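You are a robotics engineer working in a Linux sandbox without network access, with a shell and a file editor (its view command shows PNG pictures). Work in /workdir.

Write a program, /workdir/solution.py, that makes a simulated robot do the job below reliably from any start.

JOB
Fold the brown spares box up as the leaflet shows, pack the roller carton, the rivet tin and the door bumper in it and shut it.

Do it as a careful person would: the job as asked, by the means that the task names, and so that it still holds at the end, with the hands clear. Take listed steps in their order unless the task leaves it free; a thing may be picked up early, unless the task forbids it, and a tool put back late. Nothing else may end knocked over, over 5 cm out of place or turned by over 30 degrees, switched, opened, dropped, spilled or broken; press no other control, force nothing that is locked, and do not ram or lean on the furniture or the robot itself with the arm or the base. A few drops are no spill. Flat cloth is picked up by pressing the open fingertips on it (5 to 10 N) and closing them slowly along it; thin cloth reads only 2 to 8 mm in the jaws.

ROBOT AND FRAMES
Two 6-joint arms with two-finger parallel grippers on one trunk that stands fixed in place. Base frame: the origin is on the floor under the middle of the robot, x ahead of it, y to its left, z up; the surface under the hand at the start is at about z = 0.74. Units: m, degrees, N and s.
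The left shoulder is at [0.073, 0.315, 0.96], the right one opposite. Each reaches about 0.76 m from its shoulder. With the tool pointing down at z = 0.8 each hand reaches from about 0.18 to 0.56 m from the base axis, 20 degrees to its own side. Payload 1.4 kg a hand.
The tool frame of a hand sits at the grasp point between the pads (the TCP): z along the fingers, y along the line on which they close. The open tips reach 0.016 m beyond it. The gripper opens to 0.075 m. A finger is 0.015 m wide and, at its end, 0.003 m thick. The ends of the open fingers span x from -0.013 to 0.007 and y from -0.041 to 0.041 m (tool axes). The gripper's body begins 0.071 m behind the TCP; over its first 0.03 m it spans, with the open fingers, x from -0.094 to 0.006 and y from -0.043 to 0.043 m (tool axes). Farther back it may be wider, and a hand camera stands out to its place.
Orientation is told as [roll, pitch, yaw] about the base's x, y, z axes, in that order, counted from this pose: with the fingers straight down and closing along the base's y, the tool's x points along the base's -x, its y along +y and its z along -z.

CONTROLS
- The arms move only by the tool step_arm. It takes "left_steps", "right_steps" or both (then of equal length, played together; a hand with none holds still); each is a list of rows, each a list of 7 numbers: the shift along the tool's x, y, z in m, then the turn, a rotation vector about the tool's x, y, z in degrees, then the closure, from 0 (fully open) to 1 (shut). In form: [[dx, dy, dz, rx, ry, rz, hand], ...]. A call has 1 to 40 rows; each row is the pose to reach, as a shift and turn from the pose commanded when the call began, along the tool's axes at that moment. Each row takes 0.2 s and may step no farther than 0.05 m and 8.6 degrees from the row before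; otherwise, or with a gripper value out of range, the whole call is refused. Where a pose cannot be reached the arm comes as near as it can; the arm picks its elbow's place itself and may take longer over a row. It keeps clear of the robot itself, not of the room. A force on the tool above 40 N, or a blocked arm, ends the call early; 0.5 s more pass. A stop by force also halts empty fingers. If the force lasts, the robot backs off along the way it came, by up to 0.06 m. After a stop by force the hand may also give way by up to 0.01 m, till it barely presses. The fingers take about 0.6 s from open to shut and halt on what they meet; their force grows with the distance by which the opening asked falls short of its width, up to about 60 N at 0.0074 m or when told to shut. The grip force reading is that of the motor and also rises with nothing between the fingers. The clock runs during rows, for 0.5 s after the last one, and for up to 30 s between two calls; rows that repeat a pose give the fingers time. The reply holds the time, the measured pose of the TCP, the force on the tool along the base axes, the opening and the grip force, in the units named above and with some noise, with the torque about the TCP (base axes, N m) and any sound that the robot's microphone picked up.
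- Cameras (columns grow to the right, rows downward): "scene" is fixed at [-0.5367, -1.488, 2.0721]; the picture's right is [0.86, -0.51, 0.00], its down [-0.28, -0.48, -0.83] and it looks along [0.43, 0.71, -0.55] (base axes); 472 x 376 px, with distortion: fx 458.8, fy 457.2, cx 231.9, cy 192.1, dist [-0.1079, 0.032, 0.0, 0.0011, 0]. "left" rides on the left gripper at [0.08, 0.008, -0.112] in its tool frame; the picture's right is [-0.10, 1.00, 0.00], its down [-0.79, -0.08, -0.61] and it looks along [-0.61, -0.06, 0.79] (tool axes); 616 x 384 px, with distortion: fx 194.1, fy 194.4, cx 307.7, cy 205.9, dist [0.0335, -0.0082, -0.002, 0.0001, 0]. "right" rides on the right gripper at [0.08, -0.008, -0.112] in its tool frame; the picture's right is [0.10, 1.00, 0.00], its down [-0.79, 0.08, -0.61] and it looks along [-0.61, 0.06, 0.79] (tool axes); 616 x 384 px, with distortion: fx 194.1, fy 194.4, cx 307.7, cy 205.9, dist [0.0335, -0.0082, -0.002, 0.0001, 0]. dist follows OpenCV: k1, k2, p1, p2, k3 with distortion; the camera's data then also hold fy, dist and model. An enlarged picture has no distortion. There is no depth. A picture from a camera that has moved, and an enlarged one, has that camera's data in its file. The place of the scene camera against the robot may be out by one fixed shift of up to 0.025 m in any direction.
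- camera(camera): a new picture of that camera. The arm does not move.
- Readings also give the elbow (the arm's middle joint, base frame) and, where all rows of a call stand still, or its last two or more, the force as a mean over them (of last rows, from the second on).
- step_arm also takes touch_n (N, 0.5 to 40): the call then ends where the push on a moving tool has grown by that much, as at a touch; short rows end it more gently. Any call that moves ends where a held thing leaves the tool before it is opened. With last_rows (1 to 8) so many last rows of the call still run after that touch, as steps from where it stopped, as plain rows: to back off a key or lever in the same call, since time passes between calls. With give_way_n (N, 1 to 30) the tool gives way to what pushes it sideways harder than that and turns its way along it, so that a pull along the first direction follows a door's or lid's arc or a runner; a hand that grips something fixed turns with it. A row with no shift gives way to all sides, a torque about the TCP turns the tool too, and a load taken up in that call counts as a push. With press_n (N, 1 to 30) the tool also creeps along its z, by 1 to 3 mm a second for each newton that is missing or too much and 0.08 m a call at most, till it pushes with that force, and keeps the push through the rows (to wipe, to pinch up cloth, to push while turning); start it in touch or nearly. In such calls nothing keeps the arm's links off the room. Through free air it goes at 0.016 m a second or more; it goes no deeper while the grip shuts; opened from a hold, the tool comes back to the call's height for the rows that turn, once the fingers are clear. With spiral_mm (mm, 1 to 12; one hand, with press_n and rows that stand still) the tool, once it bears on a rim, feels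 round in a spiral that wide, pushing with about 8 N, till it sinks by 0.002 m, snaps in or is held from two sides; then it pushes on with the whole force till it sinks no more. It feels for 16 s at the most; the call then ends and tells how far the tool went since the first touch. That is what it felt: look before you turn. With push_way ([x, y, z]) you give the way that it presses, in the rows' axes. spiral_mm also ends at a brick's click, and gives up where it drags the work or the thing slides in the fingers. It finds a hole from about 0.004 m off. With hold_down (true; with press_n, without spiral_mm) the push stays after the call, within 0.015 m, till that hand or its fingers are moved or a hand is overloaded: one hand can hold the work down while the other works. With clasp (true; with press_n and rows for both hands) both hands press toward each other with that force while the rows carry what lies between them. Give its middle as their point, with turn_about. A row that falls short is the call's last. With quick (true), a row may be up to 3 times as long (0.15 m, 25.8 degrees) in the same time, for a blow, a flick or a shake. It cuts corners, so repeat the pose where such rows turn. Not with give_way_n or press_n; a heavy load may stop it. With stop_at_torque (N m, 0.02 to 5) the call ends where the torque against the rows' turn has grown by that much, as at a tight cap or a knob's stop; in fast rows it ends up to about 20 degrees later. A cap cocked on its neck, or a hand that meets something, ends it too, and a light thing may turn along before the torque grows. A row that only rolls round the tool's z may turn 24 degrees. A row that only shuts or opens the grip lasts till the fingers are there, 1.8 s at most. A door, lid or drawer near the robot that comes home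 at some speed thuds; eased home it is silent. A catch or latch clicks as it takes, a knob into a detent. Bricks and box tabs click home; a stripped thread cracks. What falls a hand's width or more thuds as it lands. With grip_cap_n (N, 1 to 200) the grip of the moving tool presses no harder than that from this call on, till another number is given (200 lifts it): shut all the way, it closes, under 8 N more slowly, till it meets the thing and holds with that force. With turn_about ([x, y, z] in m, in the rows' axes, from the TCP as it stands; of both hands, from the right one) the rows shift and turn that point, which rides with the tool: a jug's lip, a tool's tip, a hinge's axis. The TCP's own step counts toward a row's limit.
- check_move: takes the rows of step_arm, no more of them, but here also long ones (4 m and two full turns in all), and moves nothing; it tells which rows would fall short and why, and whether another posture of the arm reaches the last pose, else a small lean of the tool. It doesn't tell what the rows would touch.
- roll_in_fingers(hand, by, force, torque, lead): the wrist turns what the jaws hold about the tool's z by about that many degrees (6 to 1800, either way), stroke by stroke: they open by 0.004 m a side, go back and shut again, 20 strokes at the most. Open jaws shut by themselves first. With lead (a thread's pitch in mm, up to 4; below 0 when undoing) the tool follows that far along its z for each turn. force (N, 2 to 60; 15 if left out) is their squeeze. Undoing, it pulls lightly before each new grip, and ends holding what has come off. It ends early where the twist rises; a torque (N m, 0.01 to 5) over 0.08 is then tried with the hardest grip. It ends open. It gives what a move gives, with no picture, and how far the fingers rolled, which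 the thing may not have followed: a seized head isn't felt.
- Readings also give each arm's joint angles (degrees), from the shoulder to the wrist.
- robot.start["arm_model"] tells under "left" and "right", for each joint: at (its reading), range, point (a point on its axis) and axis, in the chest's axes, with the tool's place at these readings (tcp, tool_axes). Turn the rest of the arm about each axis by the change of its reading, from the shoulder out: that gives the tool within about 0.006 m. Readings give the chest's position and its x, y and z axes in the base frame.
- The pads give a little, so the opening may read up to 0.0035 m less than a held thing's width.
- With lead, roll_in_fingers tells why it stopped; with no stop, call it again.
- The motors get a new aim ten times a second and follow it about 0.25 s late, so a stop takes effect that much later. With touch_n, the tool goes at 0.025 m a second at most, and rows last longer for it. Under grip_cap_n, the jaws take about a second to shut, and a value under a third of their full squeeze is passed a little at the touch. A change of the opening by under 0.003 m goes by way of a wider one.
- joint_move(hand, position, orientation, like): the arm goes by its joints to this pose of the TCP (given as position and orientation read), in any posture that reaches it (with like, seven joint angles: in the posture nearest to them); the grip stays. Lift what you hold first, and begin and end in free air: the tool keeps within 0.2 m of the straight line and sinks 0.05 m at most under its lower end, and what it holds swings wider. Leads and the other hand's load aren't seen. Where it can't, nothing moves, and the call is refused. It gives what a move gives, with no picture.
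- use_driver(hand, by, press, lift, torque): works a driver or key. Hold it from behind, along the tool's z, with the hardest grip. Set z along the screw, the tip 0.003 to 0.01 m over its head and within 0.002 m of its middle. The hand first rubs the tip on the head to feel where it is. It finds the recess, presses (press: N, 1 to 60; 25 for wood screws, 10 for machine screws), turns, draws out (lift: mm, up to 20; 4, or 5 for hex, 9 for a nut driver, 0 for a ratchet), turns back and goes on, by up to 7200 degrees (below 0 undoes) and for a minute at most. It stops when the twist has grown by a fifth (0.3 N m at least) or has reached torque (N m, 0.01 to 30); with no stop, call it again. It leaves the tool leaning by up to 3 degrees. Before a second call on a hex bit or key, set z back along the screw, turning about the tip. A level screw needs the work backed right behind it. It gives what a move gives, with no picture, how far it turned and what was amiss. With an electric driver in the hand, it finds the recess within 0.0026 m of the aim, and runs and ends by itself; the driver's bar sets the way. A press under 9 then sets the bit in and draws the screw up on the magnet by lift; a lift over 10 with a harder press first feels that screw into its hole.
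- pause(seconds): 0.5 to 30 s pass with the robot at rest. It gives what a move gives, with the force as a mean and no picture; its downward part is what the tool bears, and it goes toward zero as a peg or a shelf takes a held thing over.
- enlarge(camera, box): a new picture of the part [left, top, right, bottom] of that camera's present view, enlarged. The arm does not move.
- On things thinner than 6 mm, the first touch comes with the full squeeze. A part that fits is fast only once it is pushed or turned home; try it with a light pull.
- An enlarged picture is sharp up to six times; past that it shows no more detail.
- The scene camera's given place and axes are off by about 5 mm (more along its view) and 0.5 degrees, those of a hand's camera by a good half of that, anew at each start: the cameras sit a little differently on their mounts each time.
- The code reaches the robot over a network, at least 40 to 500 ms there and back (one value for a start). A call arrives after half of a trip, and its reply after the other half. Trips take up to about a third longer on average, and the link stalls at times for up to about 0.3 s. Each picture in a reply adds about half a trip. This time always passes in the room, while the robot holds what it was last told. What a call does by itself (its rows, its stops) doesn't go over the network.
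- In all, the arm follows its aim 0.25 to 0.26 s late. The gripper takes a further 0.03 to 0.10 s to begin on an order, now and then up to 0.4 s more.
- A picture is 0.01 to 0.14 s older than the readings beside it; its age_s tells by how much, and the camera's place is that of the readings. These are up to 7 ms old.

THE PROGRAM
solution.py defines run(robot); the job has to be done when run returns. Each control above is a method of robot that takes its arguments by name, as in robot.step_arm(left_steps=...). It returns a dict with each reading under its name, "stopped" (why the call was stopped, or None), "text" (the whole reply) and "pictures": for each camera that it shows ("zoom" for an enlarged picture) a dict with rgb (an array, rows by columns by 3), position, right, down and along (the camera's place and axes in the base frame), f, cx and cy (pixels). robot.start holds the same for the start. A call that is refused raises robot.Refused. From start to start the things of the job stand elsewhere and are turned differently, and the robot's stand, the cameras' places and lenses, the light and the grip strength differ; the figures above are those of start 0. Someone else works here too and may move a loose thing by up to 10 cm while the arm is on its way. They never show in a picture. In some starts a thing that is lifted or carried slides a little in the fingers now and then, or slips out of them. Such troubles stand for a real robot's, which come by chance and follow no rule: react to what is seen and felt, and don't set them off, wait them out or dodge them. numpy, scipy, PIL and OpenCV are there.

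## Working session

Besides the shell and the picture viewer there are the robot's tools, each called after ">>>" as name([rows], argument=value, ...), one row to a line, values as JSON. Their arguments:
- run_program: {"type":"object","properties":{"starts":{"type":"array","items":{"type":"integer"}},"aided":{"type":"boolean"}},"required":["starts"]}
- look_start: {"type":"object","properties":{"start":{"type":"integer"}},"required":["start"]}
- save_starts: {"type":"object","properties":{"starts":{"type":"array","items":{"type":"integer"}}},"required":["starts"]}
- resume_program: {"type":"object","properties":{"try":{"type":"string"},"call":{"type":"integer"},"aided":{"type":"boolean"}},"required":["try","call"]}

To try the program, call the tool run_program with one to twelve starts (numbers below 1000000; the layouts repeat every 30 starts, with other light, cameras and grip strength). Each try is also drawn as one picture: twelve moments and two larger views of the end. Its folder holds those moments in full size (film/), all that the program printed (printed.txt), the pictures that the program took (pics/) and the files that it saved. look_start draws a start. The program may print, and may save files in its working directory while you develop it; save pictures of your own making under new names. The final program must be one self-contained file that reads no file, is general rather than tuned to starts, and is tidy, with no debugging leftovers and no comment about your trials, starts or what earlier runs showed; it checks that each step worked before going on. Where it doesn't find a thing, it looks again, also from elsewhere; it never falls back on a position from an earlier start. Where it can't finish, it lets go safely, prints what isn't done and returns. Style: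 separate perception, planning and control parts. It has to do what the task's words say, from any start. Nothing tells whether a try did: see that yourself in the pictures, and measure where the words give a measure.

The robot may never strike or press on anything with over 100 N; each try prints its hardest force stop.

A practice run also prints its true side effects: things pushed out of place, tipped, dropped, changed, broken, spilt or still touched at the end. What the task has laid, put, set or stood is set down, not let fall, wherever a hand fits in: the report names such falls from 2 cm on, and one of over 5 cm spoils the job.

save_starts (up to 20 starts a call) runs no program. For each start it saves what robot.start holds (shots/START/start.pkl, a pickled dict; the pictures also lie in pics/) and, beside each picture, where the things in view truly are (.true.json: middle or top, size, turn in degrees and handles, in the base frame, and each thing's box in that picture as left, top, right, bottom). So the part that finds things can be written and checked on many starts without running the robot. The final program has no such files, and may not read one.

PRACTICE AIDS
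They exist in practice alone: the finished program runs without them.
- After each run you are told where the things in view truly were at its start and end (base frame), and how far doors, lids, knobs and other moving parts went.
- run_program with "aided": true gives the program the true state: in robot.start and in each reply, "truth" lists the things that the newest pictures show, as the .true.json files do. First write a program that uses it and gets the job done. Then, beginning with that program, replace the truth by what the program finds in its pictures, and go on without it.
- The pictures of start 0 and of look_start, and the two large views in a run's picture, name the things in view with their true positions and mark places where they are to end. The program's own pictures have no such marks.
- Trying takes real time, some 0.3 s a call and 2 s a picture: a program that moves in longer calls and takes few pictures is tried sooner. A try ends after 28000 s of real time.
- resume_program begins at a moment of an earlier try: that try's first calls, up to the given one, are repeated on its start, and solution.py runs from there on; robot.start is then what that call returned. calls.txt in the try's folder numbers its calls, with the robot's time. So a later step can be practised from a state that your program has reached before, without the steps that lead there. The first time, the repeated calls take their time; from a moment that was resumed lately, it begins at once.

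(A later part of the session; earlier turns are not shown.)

```bash
cd /workdir && cat src/f_task.py src/e_control.py
```

```text
from e_control import *  # build: drop
from contextlib import suppress
from functools import partial

# ======================================================================================
# The task: looking around
# ======================================================================================

# Places and attitudes from which the left hand looks; the right one uses their mirror images.
HIGH_LOOKS = [((0.31, 0.33, 1.0), (10, 12, 0)), ((0.34, 0.17, 0.99), (-50, 0, 0))]
FURTHER_LOOKS = [((0.3, 0.13, 0.97), (0, 0, 0)), ((0.42, 0.45, 0.98), (40, 0, 0)),
                 ((0.45, 0.2, 0.98), (0, 0, 0)), ((0.3, 0.25, 0.98), (60, 10, 0))]
LOW_LOOKS = [((0.33, 0.1, 0.93), (0, 0, 0)), ((0.36, 0.07, 0.86), (-90, 0, 15)),
             ((0.42, 0.02, 0.85), (-130, 0, 15)), ((0.33, -0.03, 0.83), (-20, -20, 20)),
             ((0.28, 0.07, 0.81), (-60, 5, 0))]


class Scout:
    """Takes the pictures that keep the world up to date."""

    def __init__(self, rig):
        self.rig, self.world = rig, rig.world

    def _views_from(self, looks, hands=HANDS):
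        """Pictures from those of the looks for which there is room."""
        def job(hand, place, liked):
            side = np.sign(ARM_BASE[hand][1])
            there = inverse(self.world.box) @ pose(np.multiply(place, [1, side, 1]))
            return Job(hand, lambda turn: [[Step(there @ pose(rotation=turn), FULL_OPENING)]],
                       attitudes(np.multiply(liked, [side, 1, side])))

        for look in looks:
            with suppress(Trouble):
                self.rig.get_ready(*(job(hand, *look) for hand in hands))
                yield from [self.rig.view(hand) for hand in hands]

    def get_bearings(self):
        """Find the cameras' mounts, the blank, the table, the arms' errors and the things."""
        world, rig = self.world, self.rig
        views = [rig.view(hand, rig.robot.start) for hand in HANDS]
        told = {view.hand: inverse(rig.arms[view.hand].reading) @ view.told for view in views}
        views += self._views_from(HIGH_LOOKS)
        for hand in HANDS:
            mounts = [find_mount(view, told[hand]) for view in views if view.hand == hand]
            world.mount[hand] = max(mounts, key=lambda mount: mount[1])[0]
        if not fit_blank(world, views):
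            views += self._views_from(FURTHER_LOOKS)
            if not fit_blank(world, views):
                raise Trouble("the flat box is not in sight")
        world.room = Room(world, views)
        self._note_things(views, world.things)
        for hand in HANDS:
            for view in self._views_from(LOW_LOOKS, [hand]):
                world.observe(view)
        world.room = Room(world, views)
        self.survey()

    def _note_things(self, views, things):
        """Take each thing's place from its best sighting. Gives those that were not seen."""
        canvases, unseen = [self.world.canvas(view) for view in views], []
        for thing in things:
            seen = [sighting for canvas in canvases for sighting in sightings(self.world, canvas, thing)]
            if seen:
                best = max(seen, key=lambda sighting: sighting.merit)
                thing.frame, thing.size = best.frame, best.size
                self.rig.robot.sighted(thing, best)  # build: drop
            else:
                unseen.append(thing)
        return unseen

    def survey(self, *creases):
        """Look for the box and all things from above."""
        views = list(self._views_from(HIGH_LOOKS))
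        if not fit_box(self.world, views[::-1], creases, spread=0.07):
            raise Trouble("the box cannot be made out")
        unseen = self._note_things(views, [thing for thing in self.world.things if not thing.packed])
        for look in FURTHER_LOOKS:
            unseen = unseen and self._note_things(list(self._views_from([look])), unseen)
        for thing in unseen:
            thing.frame = None

    def inspect(self, *creases):
        """See where the box lies and how these creases stand. Surprises are checked from above."""
        expected = self.world.angles
        found = fit_box(self.world, [self.rig.view(hand) for hand in HANDS], creases)
        if not found or any(abs(self.world.angles[crease] - expected[crease]) > 14 for crease in creases):
            self.survey(*creases)

    def aim(self, *hands):
        """Just before a touch: see exactly how the box lies against these hands."""
        self.world.loosen_box(2 * MM, 0.7)
        for hand in hands:
            agreeing = self.world.observe(self.rig.view(hand))
            if agreeing is not None and agreeing < 0.45:
                raise Trouble("the box is not as it was")

    def aim_at(self, hand, thing):
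        """Just before a grasp: see exactly where the thing lies."""
        view = self.rig.view(hand)
        self.world.observe(view)
        if self._note_things([view], [thing]):
            raise Trouble(f"the {thing.name} is not where it was")


# ======================================================================================
# The task: moving and packing things
# ======================================================================================


class Worker:
    """Tries a piece of work until the pictures show it done."""

    def __init__(self, scout):
        self.scout, self.rig, self.world = scout, scout.rig, scout.world
        self.left, self.right = self.rig.arms.values()

    def insist(self, what, attempt, done, creases=(), tries=4):
        for _ in range(tries):
            if done():
                return
            try:
                self.rig.robot.mark(what)  # build: drop
                attempt()
            except Trouble as trouble:
                print(f"{what}: {trouble}")
                self.rig.let_go()
                self.scout.survey(*creases)
        if not done():
            raise Trouble(f"{what} did not work")

    def workplace(self, station):
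        x, y, spare = station
        return pose([min(x, self.world.room.foot - spare), y, TABLE_Z])


# Where the hands reach each part of the box best: its x and y, and the room it needs ahead.
TRAY, NEAR_SIDE = (0.362, -0.02, 0.18), (0.387, -0.02, 0.15)
LID, NEAR_WING = (0.372, 0.075, 0.18), (0.383, 0.075, 0.15)


class Packer(Worker):

    def make_room(self):
        """Set each thing down near the left hand and out of the way of the folding."""
        workplace = self.workplace(TRAY)

        def aside(thing):
            return (thing.frame is not None and from_left_arm(thing.frame) < 0.55
                    and work_zone_gaps(self.world.box, workplace, thing.balls(thing.frame)).min() > 4 * MM)

        def set_aside(thing):
            self._move(thing, lambda: [("left", parking_places(self.world, thing, workplace)),
                                       ("right", handover_places(self.world))])

        for thing in self.world.things:
            self.insist(f"moving the {thing.name} aside", partial(set_aside, thing), partial(aside, thing), tries=7)

    def pack(self, thing):
        def ways():
            slots = packing_places(self.world, thing)
            return [("left", slots), ("left", parking_places(self.world, thing, self.world.box)),
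                    ("right", slots)]

        def packed():
            thing.packed = thing.frame is not None and thing.in_slot(self.world.box)
            return thing.packed

        self.insist(f"packing the {thing.name}", lambda: self._move(thing, ways), packed, tries=7)

    def _move(self, thing, ways):
        """Take a thing away in the first of the ways (hand, goals) for which there is room."""
        if thing.frame is None:
            raise Trouble("it is not in sight")
        for number, (hand, goals) in enumerate(ways()):
            try:
                move = plan_carry(self.world, hand, thing, goals)
            except Trouble:
                continue
            for _ in range(4):
                self.rig.stand_by(**{hand: move})
                before = move[0][0].within(self.world.box).tool
                self.scout.aim_at(hand, thing)
                move = plan_carry(self.world, hand, thing, ways()[number][1], like=before)
                shift, turn = difference(before, self.world.box @ move[0][0].tool)
                if shift < 12 * MM and turn < 15:
                    return self._carry(hand, thing, move)
        raise Trouble("no hand can take it")

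    def _carry(self, hand, thing, move):
        above, take, across, lower, leave = move
        arm, rig = self.rig.arms[hand], self.rig
        arm.squeeze = 25
        rig.follow(**{hand: above + take}).play(carrying=True)
        if np.abs(thing.size - 1 * MM - arm.opening).min() > 6 * MM:
            raise Trouble("the grip missed")
        try:
            rig.follow(**{hand: across + lower}).play(carrying=True)
        except Trouble:
            if arm.opening > 15 * MM:
                rig.set_down(arm)
            raise
        rig.follow(**{hand: leave}).play()
        self.scout.aim_at(hand, thing)


# ======================================================================================
# The task: folding and shutting the box
# ======================================================================================


class Edge:
    """How an outer panel is folded: pinched up by one hand, then pushed over while the other holds."""

    def __init__(self, hand, station, pinch, push=None, holder=None, enough=None):
        self.hand, self.station, self.enough = hand, station, enough
        self.pinch, self.push, self.holder = pinch, push, holder


# pinch: attitude, angle, place along the crease; push: the same and the force; holder: attitude, spot
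EDGES = {
    "inner": Edge("left", TRAY, ((0, -3, 0), 44, 0)),
    "side-": Edge("left", NEAR_SIDE, ((-90, 0, 10), 30, 30), ((-85, 10, 28), 140, 15, 4), ((10, -3, -18), (30, -55)), 73),
    "side+": Edge("right", TRAY, ((90, 0, -6), 29, -30), ((75, -8, -25), 140, 5, 4), ((-90, -18, 8), (-55, 35)), 73),
    "wing+": Edge("right", LID, ((90, 0, -5), 32, -16), ((72, -6, -30), 154, -10, 3.6), ((-115, -15, 5), (-50, -165)), 85),
    "wing-": Edge("right", NEAR_WING, ((90, 0, -10), 32, -16), ((78, 8, -35), 154, -25, 3.6), ((0, -5, 12), (20, -145)), 85),
    "flap": Edge("right", LID, ((0, -3, 0), 34, 0), ((0, -5, -42), 118, 0, 4.2), ((0, -15, 15), (0, -170)), 58),
}
FRONT, BACK = ("front", "top", "inner"), ("back", "lid", "flap")
LOCKED = {"front": 90, "top": 80, "inner": 99, "side+": 88, "side-": 88, "front ear+": 90, "front ear-": 90}


class Folder(Worker):

    def __init__(self, scout, packer):
        super().__init__(scout)
        self.packer, self.pinched = packer, set()

    def _begin(self, *jobs):
        moves = self.rig.get_ready(*jobs)
        self.scout.aim(*(job.hand for job in jobs))
        return moves

    def _holder(self, worker, liked, spot, weight=18):
        return Job(other_hand(worker), partial(hold, spot, weight), attitudes(liked))

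    def bring_box(self, station):
        """Slide the box to where the hands reach it best."""
        goal = self.workplace(station)

        def there():
            shift, turn = difference(self.world.box, goal)
            return shift < 12 * MM and turn < 4

        def drag():
            if station is TRAY:
                self.packer.make_room()
            flat = self.world.angles["side+"] < 30
            moves = self._begin(self._holder("right", (-60, -10, 15), (0, 95 if flat else 0), 7),
                                self._holder("left", (40, -10, -10), (0, -195), 7))
            self.rig.follow(left=moves[0][1], right=moves[1][1]).play()
            self.rig.slide(self.world.box, goal)
            for arm in (self.left, self.right):
                arm.line(arm.tool).lift(0.07)
            self.rig.play()
            self.scout.inspect()

        self.insist("sliding the box", drag, there)

    def pinch_up(self, crease):
        edge = EDGES[crease]
        arm, (liked, top, along) = self.rig.arms[edge.hand], edge.pinch

        def attempt():
            self.bring_box(edge.station)
            leaning_along = attitudes(liked, (0, *4 * np.abs(PANELS[crease].axis[:2])))
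            (_, lift, leave), = self._begin(Job(edge.hand, partial(pinch, crease, top, along), leaning_along))
            arm.squeeze = 14
            self.rig.follow(**{edge.hand: lift}).play()
            caught = arm.opening > 40 * MM
            self.rig.follow(**{edge.hand: leave}).play()
            if caught:
                self.pinched.add(crease)
                for name in ("top", "inner") if crease == "inner" else (crease,):
                    self.world.expect(name, 7 if crease == "inner" else 12, 4)
                self.scout.aim(edge.hand)

        self.insist(f"lifting the edge of the {crease}", attempt, lambda: crease in self.pinched, [crease])

    def fold_over(self, crease):
        edge = EDGES[crease]
        arm, holder = self.rig.arms[edge.hand], self.rig.arms[other_hand(edge.hand)]
        liked, top, along, force = edge.push

        def attempt():
            self.pinch_up(crease)
            self.bring_box(edge.station)
            pushing_over = partial(push_over, crease, self.world.angles[crease], top, along, force)
            (_, press), (_, over, back) = self._begin(self._holder(edge.hand, *edge.holder),
                                                      Job(edge.hand, pushing_over, attitudes(liked, (10, 10, 10))))
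            self.rig.follow(**{holder.hand: press}).play()
            self.rig.follow(**{edge.hand: over})
            holder.brace(arm.wait(5), 18)
            self.rig.play()
            for seconds in (1.5, 4):
                arm.catch_up().wait(round(seconds / ROW))
                self.rig.play()
            self.rig.follow(**{edge.hand: back})
            holder.brace(arm, 18).lift(0.07)
            self.rig.play()
            self.world.expect(crease, rest_angle(top), 3)
            self.scout.inspect(crease)
            if self.world.angles[crease] < 8:
                self.pinched.discard(crease)

        self.insist(f"folding the {crease}", attempt, lambda: self.world.angles[crease] > edge.enough, [crease])

    def fold_ear(self, side, end):
        crease, hand = ear_name(side, end), HANDS[end < 0]
        top, enough = (135, 70) if end > 0 else (152, 82)

        def attempt():
            self.bring_box(TRAY)
            angles, holder = self.world.angles, self.rig.arms[other_hand(hand)]
            twist = partial(twist_ear, side, end, angles[PANELS[crease].parent], angles[crease], top, 30 * (side < 0))
            (_, press), (_, swing, back) = self._begin(
                self._holder(hand, (10 * end, -10, -15 * end), (0, -165 if end > 0 else 100), 12),
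                Job(hand, twist, attitudes((-90 * side * end, 0, 13 * end), (0, 0, 12))))
            self.rig.follow(**{holder.hand: press}).play()
            self.rig.follow(**{hand: swing + back}).play()
            holder.lift(0.07)
            self.rig.play()
< truncated lines 332-401 >
...       def attempt():
            front, back = close_lid(self.world.angles)
            self.rig.stand_by(left=front, right=back)
            self.scout.aim(*HANDS)
            for phase in range(1, len(front)):
                self.rig.follow(left=front[phase], right=back[phase])
                self.left.wait(40 * (phase == 6))
                self.rig.play()
            for crease in BACK + ("wing+", "wing-"):
                self.world.expect(crease, 90, 2)
            self.scout.inspect(*BACK)

        def is_shut():
            angles = self.world.angles
            return angles["back"] > 80 and angles["back"] + angles["lid"] > 174

        self.insist("shutting the lid", attempt, is_shut, BACK)


def stages(rig):
    """The pieces of the job in their order, each with its name."""
    scout = Scout(rig)
    packer = Packer(scout)
    folder = Folder(scout, packer)
    return [
        ("find the box", scout.get_bearings),
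        ("clear room for folding", packer.make_room),
        ("lift the front edge", partial(folder.pinch_up, "inner")),
        *[("fold the sides", partial(folder.fold_over, crease)) for crease in ("side+", "side-")],
        *[("fold the ears", partial(folder.fold_ear, side, end)) for end in (-1, 1) for side in (1, -1)],
        ("lock the front wall", folder.lock_front),
        *[("fold the lid's wings and flap", partial(folder.fold_over, crease))
          for crease in ("wing+", "wing-", "flap")],
        ("raise the back wall", folder.raise_back),
        *[(f"pack the {thing.name}", partial(packer.pack, thing)) for thing in rig.world.things],
        ("shut the box", folder.shut),
    ]


def run(robot):
    rig = Rig(robot, World(things_to_pack()))
    left_to_do = stages(rig)
    try:
        while left_to_do:
            left_to_do[0][1]()
            left_to_do.pop(0)
        print("The box is folded, packed and shut.")
    except Trouble as trouble:
        print(f"Stopped: {trouble}. Not done: {', '.join(dict(left_to_do))}.")
        rig.let_go()
    with suppress(Trouble):
        rig.stand_by()
from d_moves import *  # build: drop
import re
from contextlib import suppress

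# ======================================================================================
# Control
# ======================================================================================

ROW = 0.2
FULL_SQUEEZE = 200
SLIDING_FRICTION = 0.5
CUT_SHORT = r".*(?:out of reach|commanded pose is now).*"


class Arm:
    """Turns true tool poses into rows for one arm, and keeps track of what it was told."""

    def __init__(self, hand, world, reading):
        self.hand, self.world = hand, world
        self.queue = []
        self.closure = 0.0
        self.squeeze = self.told_squeeze = FULL_SQUEEZE
        self.read(reading)
        self.restart()

    def read(self, reading):
        turn = Rotation.from_euler("xyz", reading[self.hand + "_orientation"], degrees=True)
        self.reading = pose(reading[self.hand + "_position"], turn.as_matrix() @ DOWN)
        self.joints = backward(self.hand, self.reading)
        self.opening = reading[self.hand + "_opening"]
        self.force = np.array(reading[self.hand + "_wrist_force"])

    def restart(self):
        """Take up the command from where the arm stands."""
        self.told, self.aim_joints, self.lead = self.reading, self.joints, np.zeros(6)
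        self.push = np.zeros(3)
        self.queue.clear()

    @property
    def strain(self):
        """How far a load holds each joint off its aim."""
        return backward(self.hand, self.told) - self.lead * JOINT_FRICTION - self.joints

    @property
    def links(self):
        """The joint angles behind the gears, which give under a load."""
        return self.joints - self.strain * GEAR_GIVE

    @property
    def exerted(self):
        softness = tip_jacobian(self.hand, self.joints) / JOINT_STIFFNESS[:, None]
        return np.linalg.lstsq(softness, self.strain, rcond=None)[0]

    @property
    def tool(self):
        return self.world.tool(self.hand, self.links)

    @property
    def aim(self):
        return self.world.tool(self.hand, self.aim_joints)

    def _add(self, joints):
        if joint_margin(joints) < -3:
            raise Trouble(f"the {self.hand} arm cannot reach that far")
        self.lead = np.clip(self.lead + (joints - self.aim_joints) / 0.12, -1, 1)
        self.aim_joints = joints
        led = pushing(self.hand, joints, self.push) + self.lead * JOINT_FRICTION
        led = np.clip(led, *(JOINT_LIMITS + [0.5, -0.5]).T)
        last, target = self.queue[-1][0] if self.queue else self.told, forward(self.hand, led)
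        count = self._rows(last, target, 0.048, 8.3)
        self.queue += [(blend(last, target, (i + 1) / count), self.closure, self.push)
                       for i in range(count)]

    @staticmethod
    def _rows(a, b, shift, turn):
        change = inverse(a) @ b
        return max(1, int(np.ceil(max(np.linalg.norm(change[:3, 3]) / shift,
                                      np.linalg.norm(rotvec(change)) / turn))))

    def line(self, tool, speed=0.15, push=(0, 0, 0)):
        """Go straight to a pose; push is the force that the tips are to exert there."""
        start, old, new = self.aim, self.push, np.asarray(push, float)
        count = self._rows(start, pose((new - old) * 2 * MM) @ tool, speed * ROW, 7.0)
        for i in range(count):
            self.push = old + (new - old) * (i + 1) / count
            self._add(self.world.joints_for(self.hand, blend(start, tool, (i + 1) / count)))
        return self

    def swing(self, joints):
        """Go by the joints, through free air."""
        start = self.aim_joints
        count = int(np.abs(joints - start).max() / 7) + 1
        for i in range(count):
            self._add(start + (joints - start) * (i + 1) / count)
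        return self

    def follow(self, steps):
        for step in steps:
            self.open(step.opening).line(step.tool, step.speed, step.push).wait(round(step.dwell / ROW))
        return self

    def lift(self, height, way=Z):
        """Stop pushing, then draw back."""
        return self.line(self.aim, 0.1).line(pose(unit(way) * height) @ self.aim, 0.1)

    def catch_up(self):
        """Push a little more or less, so that the fingertips get to where they are meant to be."""
        way = unit(self.push)
        lag = (apply(self.aim, TIP) - apply(self.tool, TIP)) @ way
        return self.line(self.aim, 0.03, self.push + way * np.clip(250 * lag, -1, 1))

    def brace(self, worker, weight):
        """Keep bearing down, and meet the other hand's queued sideways push row by row."""
        for _, _, push in worker.queue[len(self.queue):]:
            self.push = np.append(-0.3 * push[:2], -weight)
            self._add(self.aim_joints)
        return self

    def wait(self, rows=1):
        for _ in range(rows):
            self._add(self.aim_joints)
        return self

    def open(self, width):
        self.closure = float(np.clip(1 - width / FULL_OPENING, 0, 1))
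        return self

    def rows(self, count):
        """The next rows of the queue; the last one is repeated if there are too few."""
        self.queue += self.queue[-1:] * (count - len(self.queue))
        changes = [(inverse(self.told) @ target, closure) for target, closure, _ in self.queue[:count]]
        return [[*map(float, change[:3, 3]), *map(float, rotvec(change)), closure]
                for change, closure in changes]

    def played(self, count):
        self.told, self.queue = self.queue[count - 1][0], self.queue[count:]


class Rig:
    """The robot: plays what the arms have queued and takes pictures."""

    def __init__(self, robot, world):
        self.robot, self.world = robot, world
        self.arms = {hand: Arm(hand, world, robot.start) for hand in HANDS}
        self.text = ""

    def follow(self, **steps):
        """Queue steps in the box's frame. Two hands keep in step with each other."""
        for pair in zip(*steps.values()):
            arms = [self.arms[hand].follow([step.within(self.world.box)]) for hand, step in zip(steps, pair)]
            for arm in arms:
                arm.wait(max(len(other.queue) for other in arms) - len(arm.queue))
        return self

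    def play(self, carrying=False):
        self.text = ""
        while any(arm.queue for arm in self.arms.values()):
            busy = [arm for arm in self.arms.values() if arm.queue]
            count = min(40, max(len(arm.queue) for arm in busy))
            arguments = {arm.hand + "_steps": arm.rows(count) for arm in busy}
            if any(arm.squeeze != arm.told_squeeze for arm in busy):
                arguments["grip_cap_n"] = min(arm.squeeze for arm in busy)
                for arm in busy:
                    arm.squeeze = arm.told_squeeze = arguments["grip_cap_n"]
            reply = self._call("step_arm", **arguments)
            why = reply["stopped"] or "".join(re.findall(CUT_SHORT, reply["text"]))
            if why and (carrying or "left the tool" not in why):
                for arm in self.arms.values():
                    arm.restart()
                for arm in self.arms.values():
                    self.retell(arm)
                raise Trouble(f"a move was cut short ({why})")
            for arm in busy:
                arm.played(min(map(int, re.findall(r"row (\d+)", why) + [count])))
            if why:
                print("   resumed after", why)  # build: drop
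                for arm in sorted(self.arms.values(), key=lambda arm: arm.push[2]):
                    self.retell(arm)

    def retell(self, arm):
        """Make sure that the arm's command is the one on record."""
        turn = Rotation.from_matrix(arm.told[:3, :3] @ DOWN).as_euler("xyz", degrees=True)
        self._call("joint_move", hand=arm.hand, position=arm.told[:3, 3].tolist(),
                   orientation=turn.tolist())

    def _call(self, control, **arguments):
        try:
            reply = getattr(self.robot, control)(**arguments)
        except self.robot.Refused as refusal:
            raise Trouble(f"{control} was refused ({refusal})") from refusal
        self.text += reply["text"]
        for arm in self.arms.values():
            arm.read(reply)
        return reply

    def travel(self, **steps):
        """Take one hand or both through free air to the poses of these steps."""
        goals = [(hand, self.world.joints_for(hand, step.tool), step.opening)
                 for hand, step in steps.items()]
        orders = list(itertools.permutations(goals))
        if len(goals) == 2:
            orders += [((b[0], REST[b[0]], b[2]), a, b) for a, b in orders]
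        for order in orders:
            ways = self._ways(order)
            if ways:
                for (hand, goal, opening), way in zip(order, ways):
                    arm = self.arms[hand]
                    arm.squeeze = FULL_SQUEEZE
                    if np.abs(goal - arm.aim_joints).max() > 0.5 or abs(opening - arm.opening) > 3 * MM:
                        for joints in way:
                            arm.open(opening).swing(joints)
                        self.play()
                    if np.abs(arm.strain).max() > 2:
                        print("   strain", arm.strain)  # build: drop
                        self.retell(arm)
                return
        raise Trouble("there is no free way for the hands")

    def _ways(self, order):
        state = {hand: (arm.aim_joints, arm.opening, arm.push) for hand, arm in self.arms.items()}
        ways = []
        for hand, goal, opening in order:
            start, width, _ = state.pop(hand)
            (other, stance), = state.items()
            last = len(ways) == len(order) - 1
            ways.append(find_way(self.world, hand, start, goal, max(width, opening),
                                 Posture(self.world, other, *stance), -4 * MM if last else 12 * MM))
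            if ways[-1] is None:
                return None
            state[hand] = (goal, opening, np.zeros(3))
        return ways

    def stand_by(self, **moves):
        """Take the hands to the beginnings of these moves, and out of the way if they have none."""
        self.travel(**{hand: moves[hand][0][0].within(self.world.box) if hand in moves
                       else Step(self.world.tool(hand, REST[hand]), FULL_OPENING)
                       for hand in sorted(HANDS, key=moves.__contains__)})

    def get_ready(self, *jobs):
        moves = choose_moves(self.world, *jobs)
        self.stand_by(**{job.hand: move for job, move in zip(jobs, moves)})
        return moves

    def slide(self, start, goal):
        """With both hands bearing down on the box, slide it over the table."""
        def tips():
            return [apply(arm.tool, TIP) * [1, 1, 0] for arm in self.arms.values()]

        def span(a, b):
            return pose((a + b) / 2, rot(Z * heading(b - a)))

        def to_go(tool):
            return apply(goal @ tool, TIP) - apply(self.world.box @ tool, TIP)

        held = {arm: inverse(start) @ arm.aim for arm in self.arms.values()}
        grip, (shift, turn) = inverse(span(*tips())) @ start, difference(start, goal)
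        for arm, tool in held.items():
            arm.line(arm.aim, 0.02, arm.push - SLIDING_FRICTION * arm.push[2] * unit(to_go(tool)))
        for share in np.linspace(0, 1, int(max(shift / (7 * MM), turn / 2)) + 2)[1:]:
            for arm, tool in held.items():
                arm.line(blend(start, goal, share) @ tool, push=arm.push)
        for rounds_left in (2, 1, 0):
            self.play()
            self.world.place_box(span(*tips()) @ grip)
            if rounds_left and max(np.linalg.norm(to_go(tool)) for tool in held.values()) > 4 * MM:
                for arm, tool in held.items():
                    arm.line(arm.aim, 0.01, arm.push + np.clip(220 * to_go(tool), -2.5, 2.5))

    def set_down(self, arm):
        """Lower what a hand holds until it rests on something."""
        with suppress(Trouble):
            while arm.opening > 15 * MM and arm.aim[2, 3] > TABLE_Z + 20 * MM and arm.exerted[2] > -4:
                arm.line(pose(-8 * MM * Z) @ arm.aim, 0.02)
                self.play(carrying=True)

    def let_go(self):
        """Open the fingers a little and draw the hands back from whatever they touch."""
        for arm in sorted(self.arms.values(), key=lambda arm: -arm.tool[2, 3]):
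            for way in (Z - arm.tool[:3, 2], Z, -arm.tool[:3, 2]):
                with suppress(Trouble):
                    arm.queue.clear()
                    if arm.tool[2, 3] < TABLE_Z + 0.2:
                        arm.open(arm.opening + 15 * MM).line(arm.aim).wait(4).lift(0.08, way)
                        self.play()
                    break

    def view(self, hand, reply=None):
        picture = (reply or self.robot.camera(camera=hand))["pictures"][hand]
        return View(picture, hand, {arm.hand: (arm.links, arm.opening) for arm in self.arms.values()})
```

```bash
cd /workdir && sed -n 325,405p src/f_task.py; cat dev.py; cat tr.sh stub.sh
```

```text
            (_, press), (_, swing, back) = self._begin(
                self._holder(hand, (10 * end, -10, -15 * end), (0, -165 if end > 0 else 100), 12),
                Job(hand, twist, attitudes((-90 * side * end, 0, 13 * end), (0, 0, 12))))
            self.rig.follow(**{holder.hand: press}).play()
            self.rig.follow(**{hand: swing + back}).play()
            holder.lift(0.07)
            self.rig.play()
            self.world.expect(crease, rest_angle(top), 3)
            self.world.expect(PANELS[crease].parent, 80, 3)
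            self.scout.inspect(crease)

        self.insist(f"folding the {crease}", attempt, lambda: self.world.angles[crease] > enough, [crease])

    def lock_front(self):
        """Raise the front wall and lock the inner wall in its slots."""
        rig, left, right = self.rig, self.left, self.right

        def bearing(side, meanwhile):
            ear, angles = ear_name(side, -1), self.world.angles
            move_for = partial(bear_on_ear, side, angles[PANELS[ear].parent], angles[ear])
            return choose_moves(self.world, Job("right", move_for, (-8, -4, -12, 0, -16, 4, 8)),
                                Job("left", list, [[meanwhile]]))[0]

        def attempt():
            self.bring_box(TRAY)
            floor, front = hold((-10, -35), 16, attitude(0, -12, -22)), roll_front(self.world.angles)
            far, near = bearing(1, front[1][-1:]), bearing(-1, front[2])
            rig.stand_by(right=floor, left=front)
            self.scout.aim(*HANDS)
            rig.follow(right=floor[1]).play()
            rig.follow(left=front[1])
            right.brace(left, 16)
            rig.play()
            right.lift(0.07, [0, -0.2, 1])
            rig.follow(right=far[0] + far[1] + far[2] + near[1]).play()
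            rig.follow(left=front[2])
            right.brace(left, 14)
            rig.play()
            rig.follow(right=near[2] + near[3] + [Step(tip_at((-40, -170, 110), attitude(40, -8, -15)))]).play()
            for left.squeeze, phase in zip((8, 22), front[3:5]):
                rig.follow(left=phase).play()
            clicked = "click" in rig.text
            rig.follow(left=front[5]).play()
            if clicked:
                for crease, angle in LOCKED.items():
                    self.world.expect(crease, angle, 3)
            self.scout.inspect(*FRONT)

        def locked():
            angles = self.world.angles
            return angles["front"] > 80 and angles["top"] + angles["inner"] > 155

        self.insist("locking the front wall", attempt, locked, FRONT)

    def raise_back(self):
        def attempt():
            angles = self.world.angles
            low = angles["back"] < 14
            if low:
                self.bring_box(LID)
            floor = hold((0, 5), 13, attitude(0, -10, 33))
            _, up, down = back = lift_by_flap(angles) if low else raise_back(angles)
            self.rig.stand_by(left=floor, right=back)
            self.scout.aim(*HANDS)
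            self.rig.follow(left=floor[1]).play()
            self.right.squeeze = 20
            self.rig.follow(right=up + down)
            self.left.brace(self.right, 13).lift(0.08)
            self.rig.play()
            for crease, angle in zip(BACK, (20, 2, angles["flap"]) if low else (46, 11, angles["flap"])):
                self.world.expect(crease, angle, 3)
            self.scout.inspect("back", "lid")

        self.insist("raising the back wall", attempt, lambda: self.world.angles["back"] > 36, BACK, tries=6)

    def shut(self):
        def attempt():
            front, back = close_lid(self.world.angles)
            self.rig.stand_by(left=front, right=back)
            self.scout.aim(*HANDS)
            for phase in range(1, len(front)):
"""development harness: runs src/ with logging against the truth"""
import os
os.environ.setdefault('OMP_NUM_THREADS','1');os.environ.setdefault('OPENBLAS_NUM_THREADS','1')
import sys,pickle,time,traceback
sys.path[:0]=['/workdir','/workdir/src']
from f_task import *
import f_task,c_world
cv2.setNumThreads(1)
np.set_printoptions(precision=1,suppress=True,linewidth=170)
TN={'lid flap':'flap','inner wall':'inner','wall top':'top','front wall':'front','back wall':'back','lid':'lid'}
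for w,t in(('left','+'),('right','-')):
    TN.update({w+' side':'side'+t,w+' lid wing':'wing'+t,w+' front ear':'front ear'+t,w+' back ear':'back ear'+t})
def true_state(truth,old=None):
    T={t['name'][17:]:t for t in truth if t['name'].startswith('brown')}
    A=dict(old or {});A.update({TN[k]:t['now'] for k,t in T.items() if k in TN});F=fold(A)
    def known(n):
        p=PANELS[n].parent
        return p=='floor' or (any(TN.get(k)==p for k in T) and known(p))
    a=[apply(F[TN[k]],PANELS[TN[k]].pivot) for k in T if k in TN and known(TN[k])];b=[T[k]['pivot'] for k in T if k in TN and known(TN[k])]
    if '' in T:a.append([0,0,0]);b.append(T['']['centre'])
    if len(a)<2:return None,A
    a=np.array(a)[:,:2]@[1,1j];b=np.array(b)[:,:2]@[1,1j]
    w=((b-b.mean())*np.conj(a-a.mean())).sum();w/=abs(w);c=b.mean()-w*a.mean()
    return pose([c.real,c.imag,.74],rot(Z*np.degrees(np.angle(w)))),A
def log(*a): print(*a,file=open('log.txt','a'))
def ints(v): return ' '.join(str(int(round(x))) for x in v)
class Enough(Exception):pass
class Spy:
    def __init__(s,robot):
        s.robot=robot;s.start=s.last=robot.start;s.Refused=robot.Refused;s.n=s.pics=0;s.count={};s.A={};s.T=None;s.things={};s.gauge=np.eye(4);s.clock=0;s.peek()
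    def peek(s):
        B,s.A=true_state(s.last.get('truth',[]),s.A);s.clock=s.last.get('clock',s.clock)
        if B is not None:s.T=B
        s.things.update({t['name']:t for t in s.last.get('truth',[])})
    def mark(s,what):
        s.count[what]=s.count.get(what,0)+1
        if s.count[what]>s.tries+{'sli':12,'mov':2,'rai':1,'pac':1}.get(what[:3],0):raise Enough(what)
        log(f'# {what} {s.n} t{s.clock:.0f}')
    def err(s):
        if s.T is None:return ''
        D=inverse(s.gauge@s.T)@s.rig.world.box;return f'box {ints(s.T[:2,3]*1000)} {heading(s.T[:,0]):.0f} err {ints(D[:2,3]*1000)} {heading(D[:,0]):.1f}'
    def bad(s,names=()):
        a=s.rig.world.angles;return ' '.join(f'{n}={a[n]:.0f}/{s.A.get(n,-1):.0f}' for n in CREASES if n in names or abs(a[n]-s.A.get(n,a[n]))>5)
    def sighted(s,thing,best):
        t=s.things.get(thing.name);F=inverse(s.gauge)@best.frame
        log(f'   {thing.name} {ints(F[:2,3]*1000)} ov {best.overlap:.2f} sh {best.shown:.2f}{"*"*(best.size is not thing.rests[0])}',t and f'err {ints((F[:2,3]-t["centre"][:2])*1000)} {0 if thing.is_round else wrap(heading(F[:,0])-t.get("yaw",0),180):.0f} z {t["centre"][2]}')
    def __getattr__(s,n):
        def f(**k):
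            s.last=getattr(s.robot,n)(**k);s.n+=1;s.pics+=n=='camera';s.peek()
            if n!='camera':
                open('texts.txt','a').write(f'--- {s.n} {n} {s.last.get("stopped")}\n'+s.last['text']+'\n')
                for l in s.last['text'].splitlines():
                    if any(w in l for w in('click','thud','heard','sound')):log('  <<',l[:120],'>>')
            return s.last
        return f
def instrument(spy):
    rig=spy.rig;w=rig.world;observe=World.observe;fit=f_task.fit_box;call=Rig._call;view=Rig.view
    def view2(s,hand,reply=None):
        v=view(s,hand,reply);v.number=spy.n
        rgb=v.rgb;v.rgb=None;pickle.dump((v,spy.T,spy.A,spy.things,spy.gauge,w),open(f'views/{v.number}{hand[0]*(not v.number)}.pkl','wb'));v.rgb=rgb
        return v
    def observe2(s,v,g=None):
        before=inverse(s.box)@s.tool(v.hand,v.joints);q=observe(s,v,g)
        log(f'   pic {v.number} {v.hand[0]} {q or 0:.2f}/{len(s.last[1])} d {ints((inverse(s.box)@s.tool(v.hand,v.joints)-before)[:3,3]*1000)}');return q
    def fit2(world,views,creases,spread=0.):
        pickle.dump((w,[v.number for v in views],creases,spread,spy.T,spy.A,spy.gauge),open(f'views/fit{spy.n}.pkl','wb'))
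        ok=fit(world,views,creases,spread);log('  fit',ok,spy.err(),spy.bad(creases));return ok
    def call2(s,control,**k):
        r=call(s,control,**k)
        if spy.T is not None:
            B=inverse(spy.gauge@spy.T);keep={a:a.told for a in s.arms.values()}
            for h,a in s.arms.items():
                if h+'_steps' in k:a.told=a.queue[len(k[h+'_steps'])-1][0]
            print(spy.n,*[f'{h[0]} {ints(apply(B@a.tool,TIP)*1000)} op {a.opening*1000:.0f} ln {np.degrees(np.arcsin(-(B@a.tool)[1,2])):.0f} |' for h,a in s.arms.items() if h+'_steps' in k],spy.err(),'|',ints([spy.A.get(n,0) for n in CREASES]),r['stopped'] or '',file=open('trace.txt','a'))
            for a in keep:a.told=keep[a]
        return r
    World.observe,f_task.fit_box,Rig._call,Rig.view=observe2,fit2,call2,view2
    f_task.print=lambda *a:(print(*a),log('!!',*a))
def go(robot,load=None,until=99,script=None,tries=1):
    os.makedirs('views',exist_ok=True);spy=Spy(robot);rig=spy.rig=Rig(spy,World(things_to_pack()));first=0;spy.tries=tries
    if load:
        rig.world,rig.arms,pinched,first,state=pickle.load(open(f'/workdir/runs/{load}.pkl','rb'));spy.__dict__.update(state)
    todo=stages(rig);folder=todo[-1][1].__self__;instrument(spy)
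    if load:folder.pinched=pinched
    if script:return script(rig,folder,spy)
    try:
        for k,(name,f) in list(enumerate(todo))[first:until]:
            pickle.dump((rig.world,rig.arms,folder.pinched,k,{n:spy.__dict__[n] for n in('n','pics','A','T','things','gauge')}),open(f's{k}.pkl','wb'))
            log(f'## s{k} call {spy.n} cpu {time.process_time():.0f}');f()
            if k==0:
                r=rig.world.room;log('room',ints(np.array([r.near,r.far,r.foot,r.right,r.left,*r.span])*1000))
                if spy.T is not None:spy.gauge=rig.world.box@inverse(spy.T);log('gauge',(rig.world.box-spy.T)[:3,3]*1000,rotvec(spy.gauge))
        print('finished',spy.clock,spy.bad(CREASES))
    except (Trouble,Enough) as t:
        f_task.print('STOPPED at',k,name,t);rig.let_go()
    with suppress(Trouble):rig.stand_by()
def load_view(run,n):
    from PIL import Image
    v,*rest=pickle.load(open(f'/workdir/runs/{run}/views/{n}.pkl','rb'))
    d=f'/workdir/runs/{run}/';ns=sorted(int(f[:-4]) for f in os.listdir(d+'views') if f[:-4].isdigit());fs=sorted(f for f in os.listdir(d+'pics') if f.endswith('png') and f[:3]!='000')
    v.file=d+'pics/'+(fs[ns.index(v.number)-len(ns)] if v.number else f'000_{v.hand}.png')
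    v.rgb=cv2.GaussianBlur(np.asarray(Image.open(v.file).convert('RGB'),np.float32),(0,0),.7);return v,*rest
def tips(rig,spy,hand):
    a=rig.arms[hand];T=inverse(spy.gauge@spy.T)@a.tool
    return ' '.join(str(apply(T,TIP+Y*s*a.opening/2)*1000) for s in(-1,1))+f' op {a.opening*1000:.1f} g {spy.last[hand+"_grip_force"]} F {a.exerted}'
#!/bin/bash
# tr.sh RUN from-call to-call
awk "\$1>=$2 && \$1<=$3" /workdir/runs/$1/trace.txt | sed -E 's/ \| /|/g; s/box //; s/; the comm.*//; s/stopped in //' | cut -c1-170
#!/bin/bash
# stub.sh [args of go]  -> dev stub in solution.py
printf "import sys\nsys.path.insert(0,'/workdir')\nfrom dev import go\ndef run(robot): go(robot,$1)\n" > /workdir/solution.py
```

```bash
cd /workdir && ./tr.sh 064_start14 161 176 | cut -c1-200
```

```text
162 l 0 197 36 op 0 ln 42|348 -12 1 err 1 1 0.2|0 1 10 0 0 0 79 78 88 0 80 78 88 0 
163 r -12 -36 72 op 0 ln -22|348 -12 1 err 1 1 0.3|0 1 10 0 0 0 79 78 88 0 80 78 88 0 
166 r -11 -32 3 op 0 ln -22|348 -12 1 err 2 2 0.2|0 1 10 0 0 0 79 78 88 0 80 78 88 0 
167 l -1 65 66 op 49 ln 14|r -11 -32 3 op 0 ln -22|348 -12 1 err 2 2 0.2|95 31 31 0 0 0 75 110 88 0 75 110 88 0 
168 r -55 -71 37 op 2 ln 0|348 -14 1 err 3 4 0.2|90 38 30 0 0 0 89 90 88 0 76 103 89 0 
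169 r -46 -72 26 op 2 ln 1|348 -14 1 err 3 4 0.3|90 39 30 0 0 0 88 90 88 0 90 90 89 0 
170 l 1 61 25 op 33 ln 10|r -46 -71 26 op 2 ln 1|348 -17 -1 err 2 7 1.7|90 97 43 0 0 0 90 90 88 0 90 90 91 0 
171 r -34 -165 113 op 0 ln -15|348 -17 -1 err 2 7 1.7|90 97 43 0 0 0 90 90 88 0 90 90 88 0 
172 l 0 70 27 op 30 ln -18|349 -20 0 err 1 10 0.5|90 96 62 0 0 0 90 90 88 0 90 90 88 0 
173 l 2 71 26 op 16 ln -1|350 -20 0 err 1 10 0.5|89 79 88 0 0 0 89 90 88 0 89 90 88 0 
174 l 0 58 87 op 42 ln -0|348 5 -0 err 2 -15 1.0|83 65 50 3 3 0 87 89 88 0 87 89 87 0 
```

```bash
cd /workdir && ./tr.sh 064_start3 182 200; echo; ./tr.sh 064_start9 172 187; ls old/exp; ls runs/043_start24; cat runs/043_start24/printed.txt | head -60
```

```text
183 l -3 197 37 op 0 ln 42|364 -21 -2 err 1 1 0.1|0 3 9 0 0 0 80 78 88 0 79 78 88 0 
184 r -11 -33 73 op 0 ln -22|364 -21 -2 err 1 1 0.2|0 3 9 0 0 0 80 78 88 0 79 78 88 0 
187 r -11 -32 5 op 0 ln -22|364 -21 -2 err 1 2 -0.1|0 3 9 0 0 0 80 78 88 0 79 78 88 0 
188 l -1 65 64 op 50 ln 13|r -11 -32 5 op 0 ln -22|364 -21 -2 err 1 2 -0.1|95 36 28 0 0 0 76 113 88 0 75 112 88 0 
189 r -57 -73 38 op 2 ln 0|364 -23 -1 err 1 4 -0.4|90 44 27 0 0 0 89 90 88 0 75 107 86 0 
190 r -49 -73 28 op 2 ln 0|364 -23 -2 err 2 4 0.2|90 44 27 0 0 0 89 90 88 0 91 90 87 0 
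191 l -1 62 28 op 30 ln 10|r -50 -73 31 op 2 ln -0|363 -24 -2 err 2 5 0.6|90 98 44 0 0 0 90 90 87 0 92 90 87 0 row 20 (left hand): the held thing left the tool
192 364 -24 -2 err 1 4 0.4|90 98 40 0 0 0 90 90 87 0 92 90 87 0 
193 363 -24 -2 err 2 5 0.4|90 98 40 0 0 0 90 90 87 0 92 90 87 0 stopped (left hand): the held thing left the tool
194 r -41 -163 138 op 0 ln -16|363 -24 -2 err 2 5 0.1|90 97 41 0 0 0 90 90 87 0 91 90 87 0 
195 l -2 70 35 op 26 ln -17|362 -26 -2 err 3 6 -0.1|90 97 61 0 0 0 90 90 87 0 91 90 87 0 
196 l 0 71 36 op 17 ln -1|362 -25 -2 err 3 6 -0.1|90 96 64 0 0 0 90 90 87 0 90 90 87 0 
197 l 0 69 107 op 42 ln 2|362 -16 -2 err 3 -4 0.4|53 57 34 0 0 0 81 81 87 0 79 80 87 0 
200 l -64 349 257 op 75 ln 1|362 -16 -2 err 0 0 -0.0|53 57 34 0 0 0 81 81 87 0 79 80 87 0 

173 l -2 197 36 op 0 ln 42|372 -20 -2 err 2 1 0.1|0 2 9 -1 0 0 79 78 86 0 79 78 88 0 
174 r -11 -36 72 op 0 ln -22|372 -20 -2 err 2 1 0.1|0 2 9 -1 0 0 79 78 86 0 79 78 88 0 
177 r -9 -33 4 op 0 ln -22|371 -20 -2 err 3 2 0.1|0 2 9 0 0 0 79 78 86 0 79 78 88 0 
178 l 1 65 65 op 50 ln 14|r -9 -32 4 op 0 ln -22|371 -20 -2 err 3 2 0.2|95 34 29 0 0 0 75 110 86 0 75 110 88 0 
179 r -57 -73 37 op 2 ln 0|371 -21 -2 err 3 3 -0.1|90 42 28 0 0 0 89 90 86 0 76 104 88 0 
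180 r -48 -73 26 op 2 ln 1|371 -21 -2 err 4 3 0.0|90 42 28 0 0 0 89 90 86 0 92 90 89 0 
181 l 2 60 27 op 31 ln 9|r -48 -73 26 op 2 ln 1|371 -22 -2 err 3 3 0.4|90 70 73 0 0 0 88 90 86 0 92 90 89 0 
182 r -38 -165 112 op 0 ln -15|371 -24 -2 err 3 6 0.1|88 72 73 0 0 0 88 89 86 0 88 89 88 0 
183 l 2 77 22 op 18 ln -18|373 -33 -1 err 1 15 -0.7|90 70 110 2 0 0 88 90 86 0 88 90 88 0 
184 l 5 73 16 op 9 ln -1|372 -33 -1 err 2 15 -0.8|90 66 114 0 0 0 88 90 86 0 88 90 88 0 
185 l 2 59 85 op 43 ln -0|369 -2 -3 err 6 -17 0.8|86 43 93 -2 -2 0 87 89 86 0 87 89 88 0 
calib0.py
calib1.py
dev.py
dry.py
exp1.py
exp_front.py
lib0.py
prim.py
stages.py
t1.py
t_ang.py
t_gap.py
t_start.py
calls.txt
film
film.png
half.pkl
printed.txt
solution.py
texts.txt
[36. 56. 15. 58.] tip [ 0.1 36.2 50.2] f [-0. -1. -2.] op 58 [90.5, 73.2, 26.1, 90.0, 90.0, 88.4, 89.6] box [ 0. -0.] 0
[37. 43. 20. 53.] tip [-0.4 31.7 41. ] f [-0. -1. -3.] op 56 [90.5, 84.6, 23.6, 90.7, 90.0, 89.0, 89.7] box [ 1. -1.] 0
   resumed after stopped in row 4 (left hand): the held thing left the tool; the commanded pose is now the measured one
[39. 39. 20. 42.] tip [-0.5 39.7 35.2] f [-0. -3. -2.] op 42 [89.8, 96.1, 24.7, 89.6, 89.6, 89.9, 90.0] box [ 2. -5.] -2
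   resumed after stopped in row 4 (left hand): the held thing left the tool; the commanded pose is now the measured one
[45. 31. 10. 33.] tip [-0.4 46.9 30.6] f [-0. -3. -2.] op 33 [90.2, 98.0, 35.8, 89.7, 89.7, 90.0, 90.6] box [  2. -13.] -5
   resumed after stopped in row 4 (left hand): the held thing left the tool; the commanded pose is now the measured one
[53. 25. -1. 24.] tip [-0.7 55.1 24.5] f [-0. -2. -5.] op 24 [90.4, 97.9, 55.2, 90.0, 90.0, 90.0, 90.9] box [  2. -13.] -5
   resumed after stopped in row 4 (left hand): the held thing left the tool; the commanded pose is now the measured one
away tip [-0.6 54.8 24.5] f [-0. -2. -5.] op 24 [90.5, 97.8, 55.5, 90.0, 90.0, 90.0, 90.9] box [  2. -13.] -5
saved half at call 99
[63. 23. -8. 18.] tip [-1.4 59.6 20.5] f [ 1.  2. -6.] op 22 [90.5, 87.7, 73.8, 90.0, 90.0, 89.2, 89.2] box [ 2. -8.] 0
    lean 4.0
[ 70.  22. -13.  13.] tip [-1.7 64.  25.2] f [ 1.  5. -8.] op 18 [90.5, 75.3, 93.0, 91.5, 91.5, 88.6, 88.6] box [ 2. -9.] 0
    lean 7.0
[ 74.  23. -16.  11.] tip [-1.3 69.5 25.1] f [ 1.  6. -8.] op 13 [90.5, 68.8, 108.4, 90.8, 90.8, 88.5, 88.5] box [  3. -10.] -1
    lean 11.0
  << heard: click, click >>
[ 70.  19. -23.  19.] tip [-5.4 72.4 15.8] f [ 1.  3. -6.] op 21 [90.5, 80.7, 99.7, 90.0, 90.0, 88.9, 88.9] box [4. 3.] -1
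    lean 22.0
Traceback (most recent call last):
  File "solution.py", line 6, in run
    front4(lab)
    ~~~~~~^^^^^
  File "/workdir/stages.py", line 90, in front4
    lab.run(L,two_tips([a,b]));lab.go(np.round(b[:4]),L,n,TIP-Y*b[3]*MM/2);print('    lean',rotvec(inverse(lab.T)@L.tool@pose(rotation=DOWN))[0].round())
    ~~~~~~~^^^^^^^^^^^^^^^^^^^
  File "/workdir/dev.py", line 97, in run
    def run(s,a,steps): return a.follow([t.within(s.B) for t in steps])
                               ~~~~~~~~^^^^^^^^^^^^^^^^^^^^^^^^^^^^^^^^
  File "/workdir/src/e_control.py", line 94, in follow
    self.open(step.opening).line(step.tool, step.speed, step.push)
    ~~~~~~~~~~~~~~~~~~~~~~~~~~~~^^^^^^^^^^^^^^^^^^^^^^^^^^^^^^^^^^
  File "/workdir/src/e_control.py", line 81, in line
    self._add(self.world.joints_for(self.hand, blend(start, tool, (i + 1) / count)))
    ~~~~~~~~~^^^^^^^^^^^^^^^^^^^^^^^^^^^^^^^^^^^^^^^^^^^^^^^^^^^^^^^^^^^^^^^^^^^^^^^
  File "/workdir/src/e_control.py", line 59, in _add
    raise Trouble(f"the {self.hand} arm cannot reach that far")
d_plan.Trouble: the left arm cannot reach that far
```

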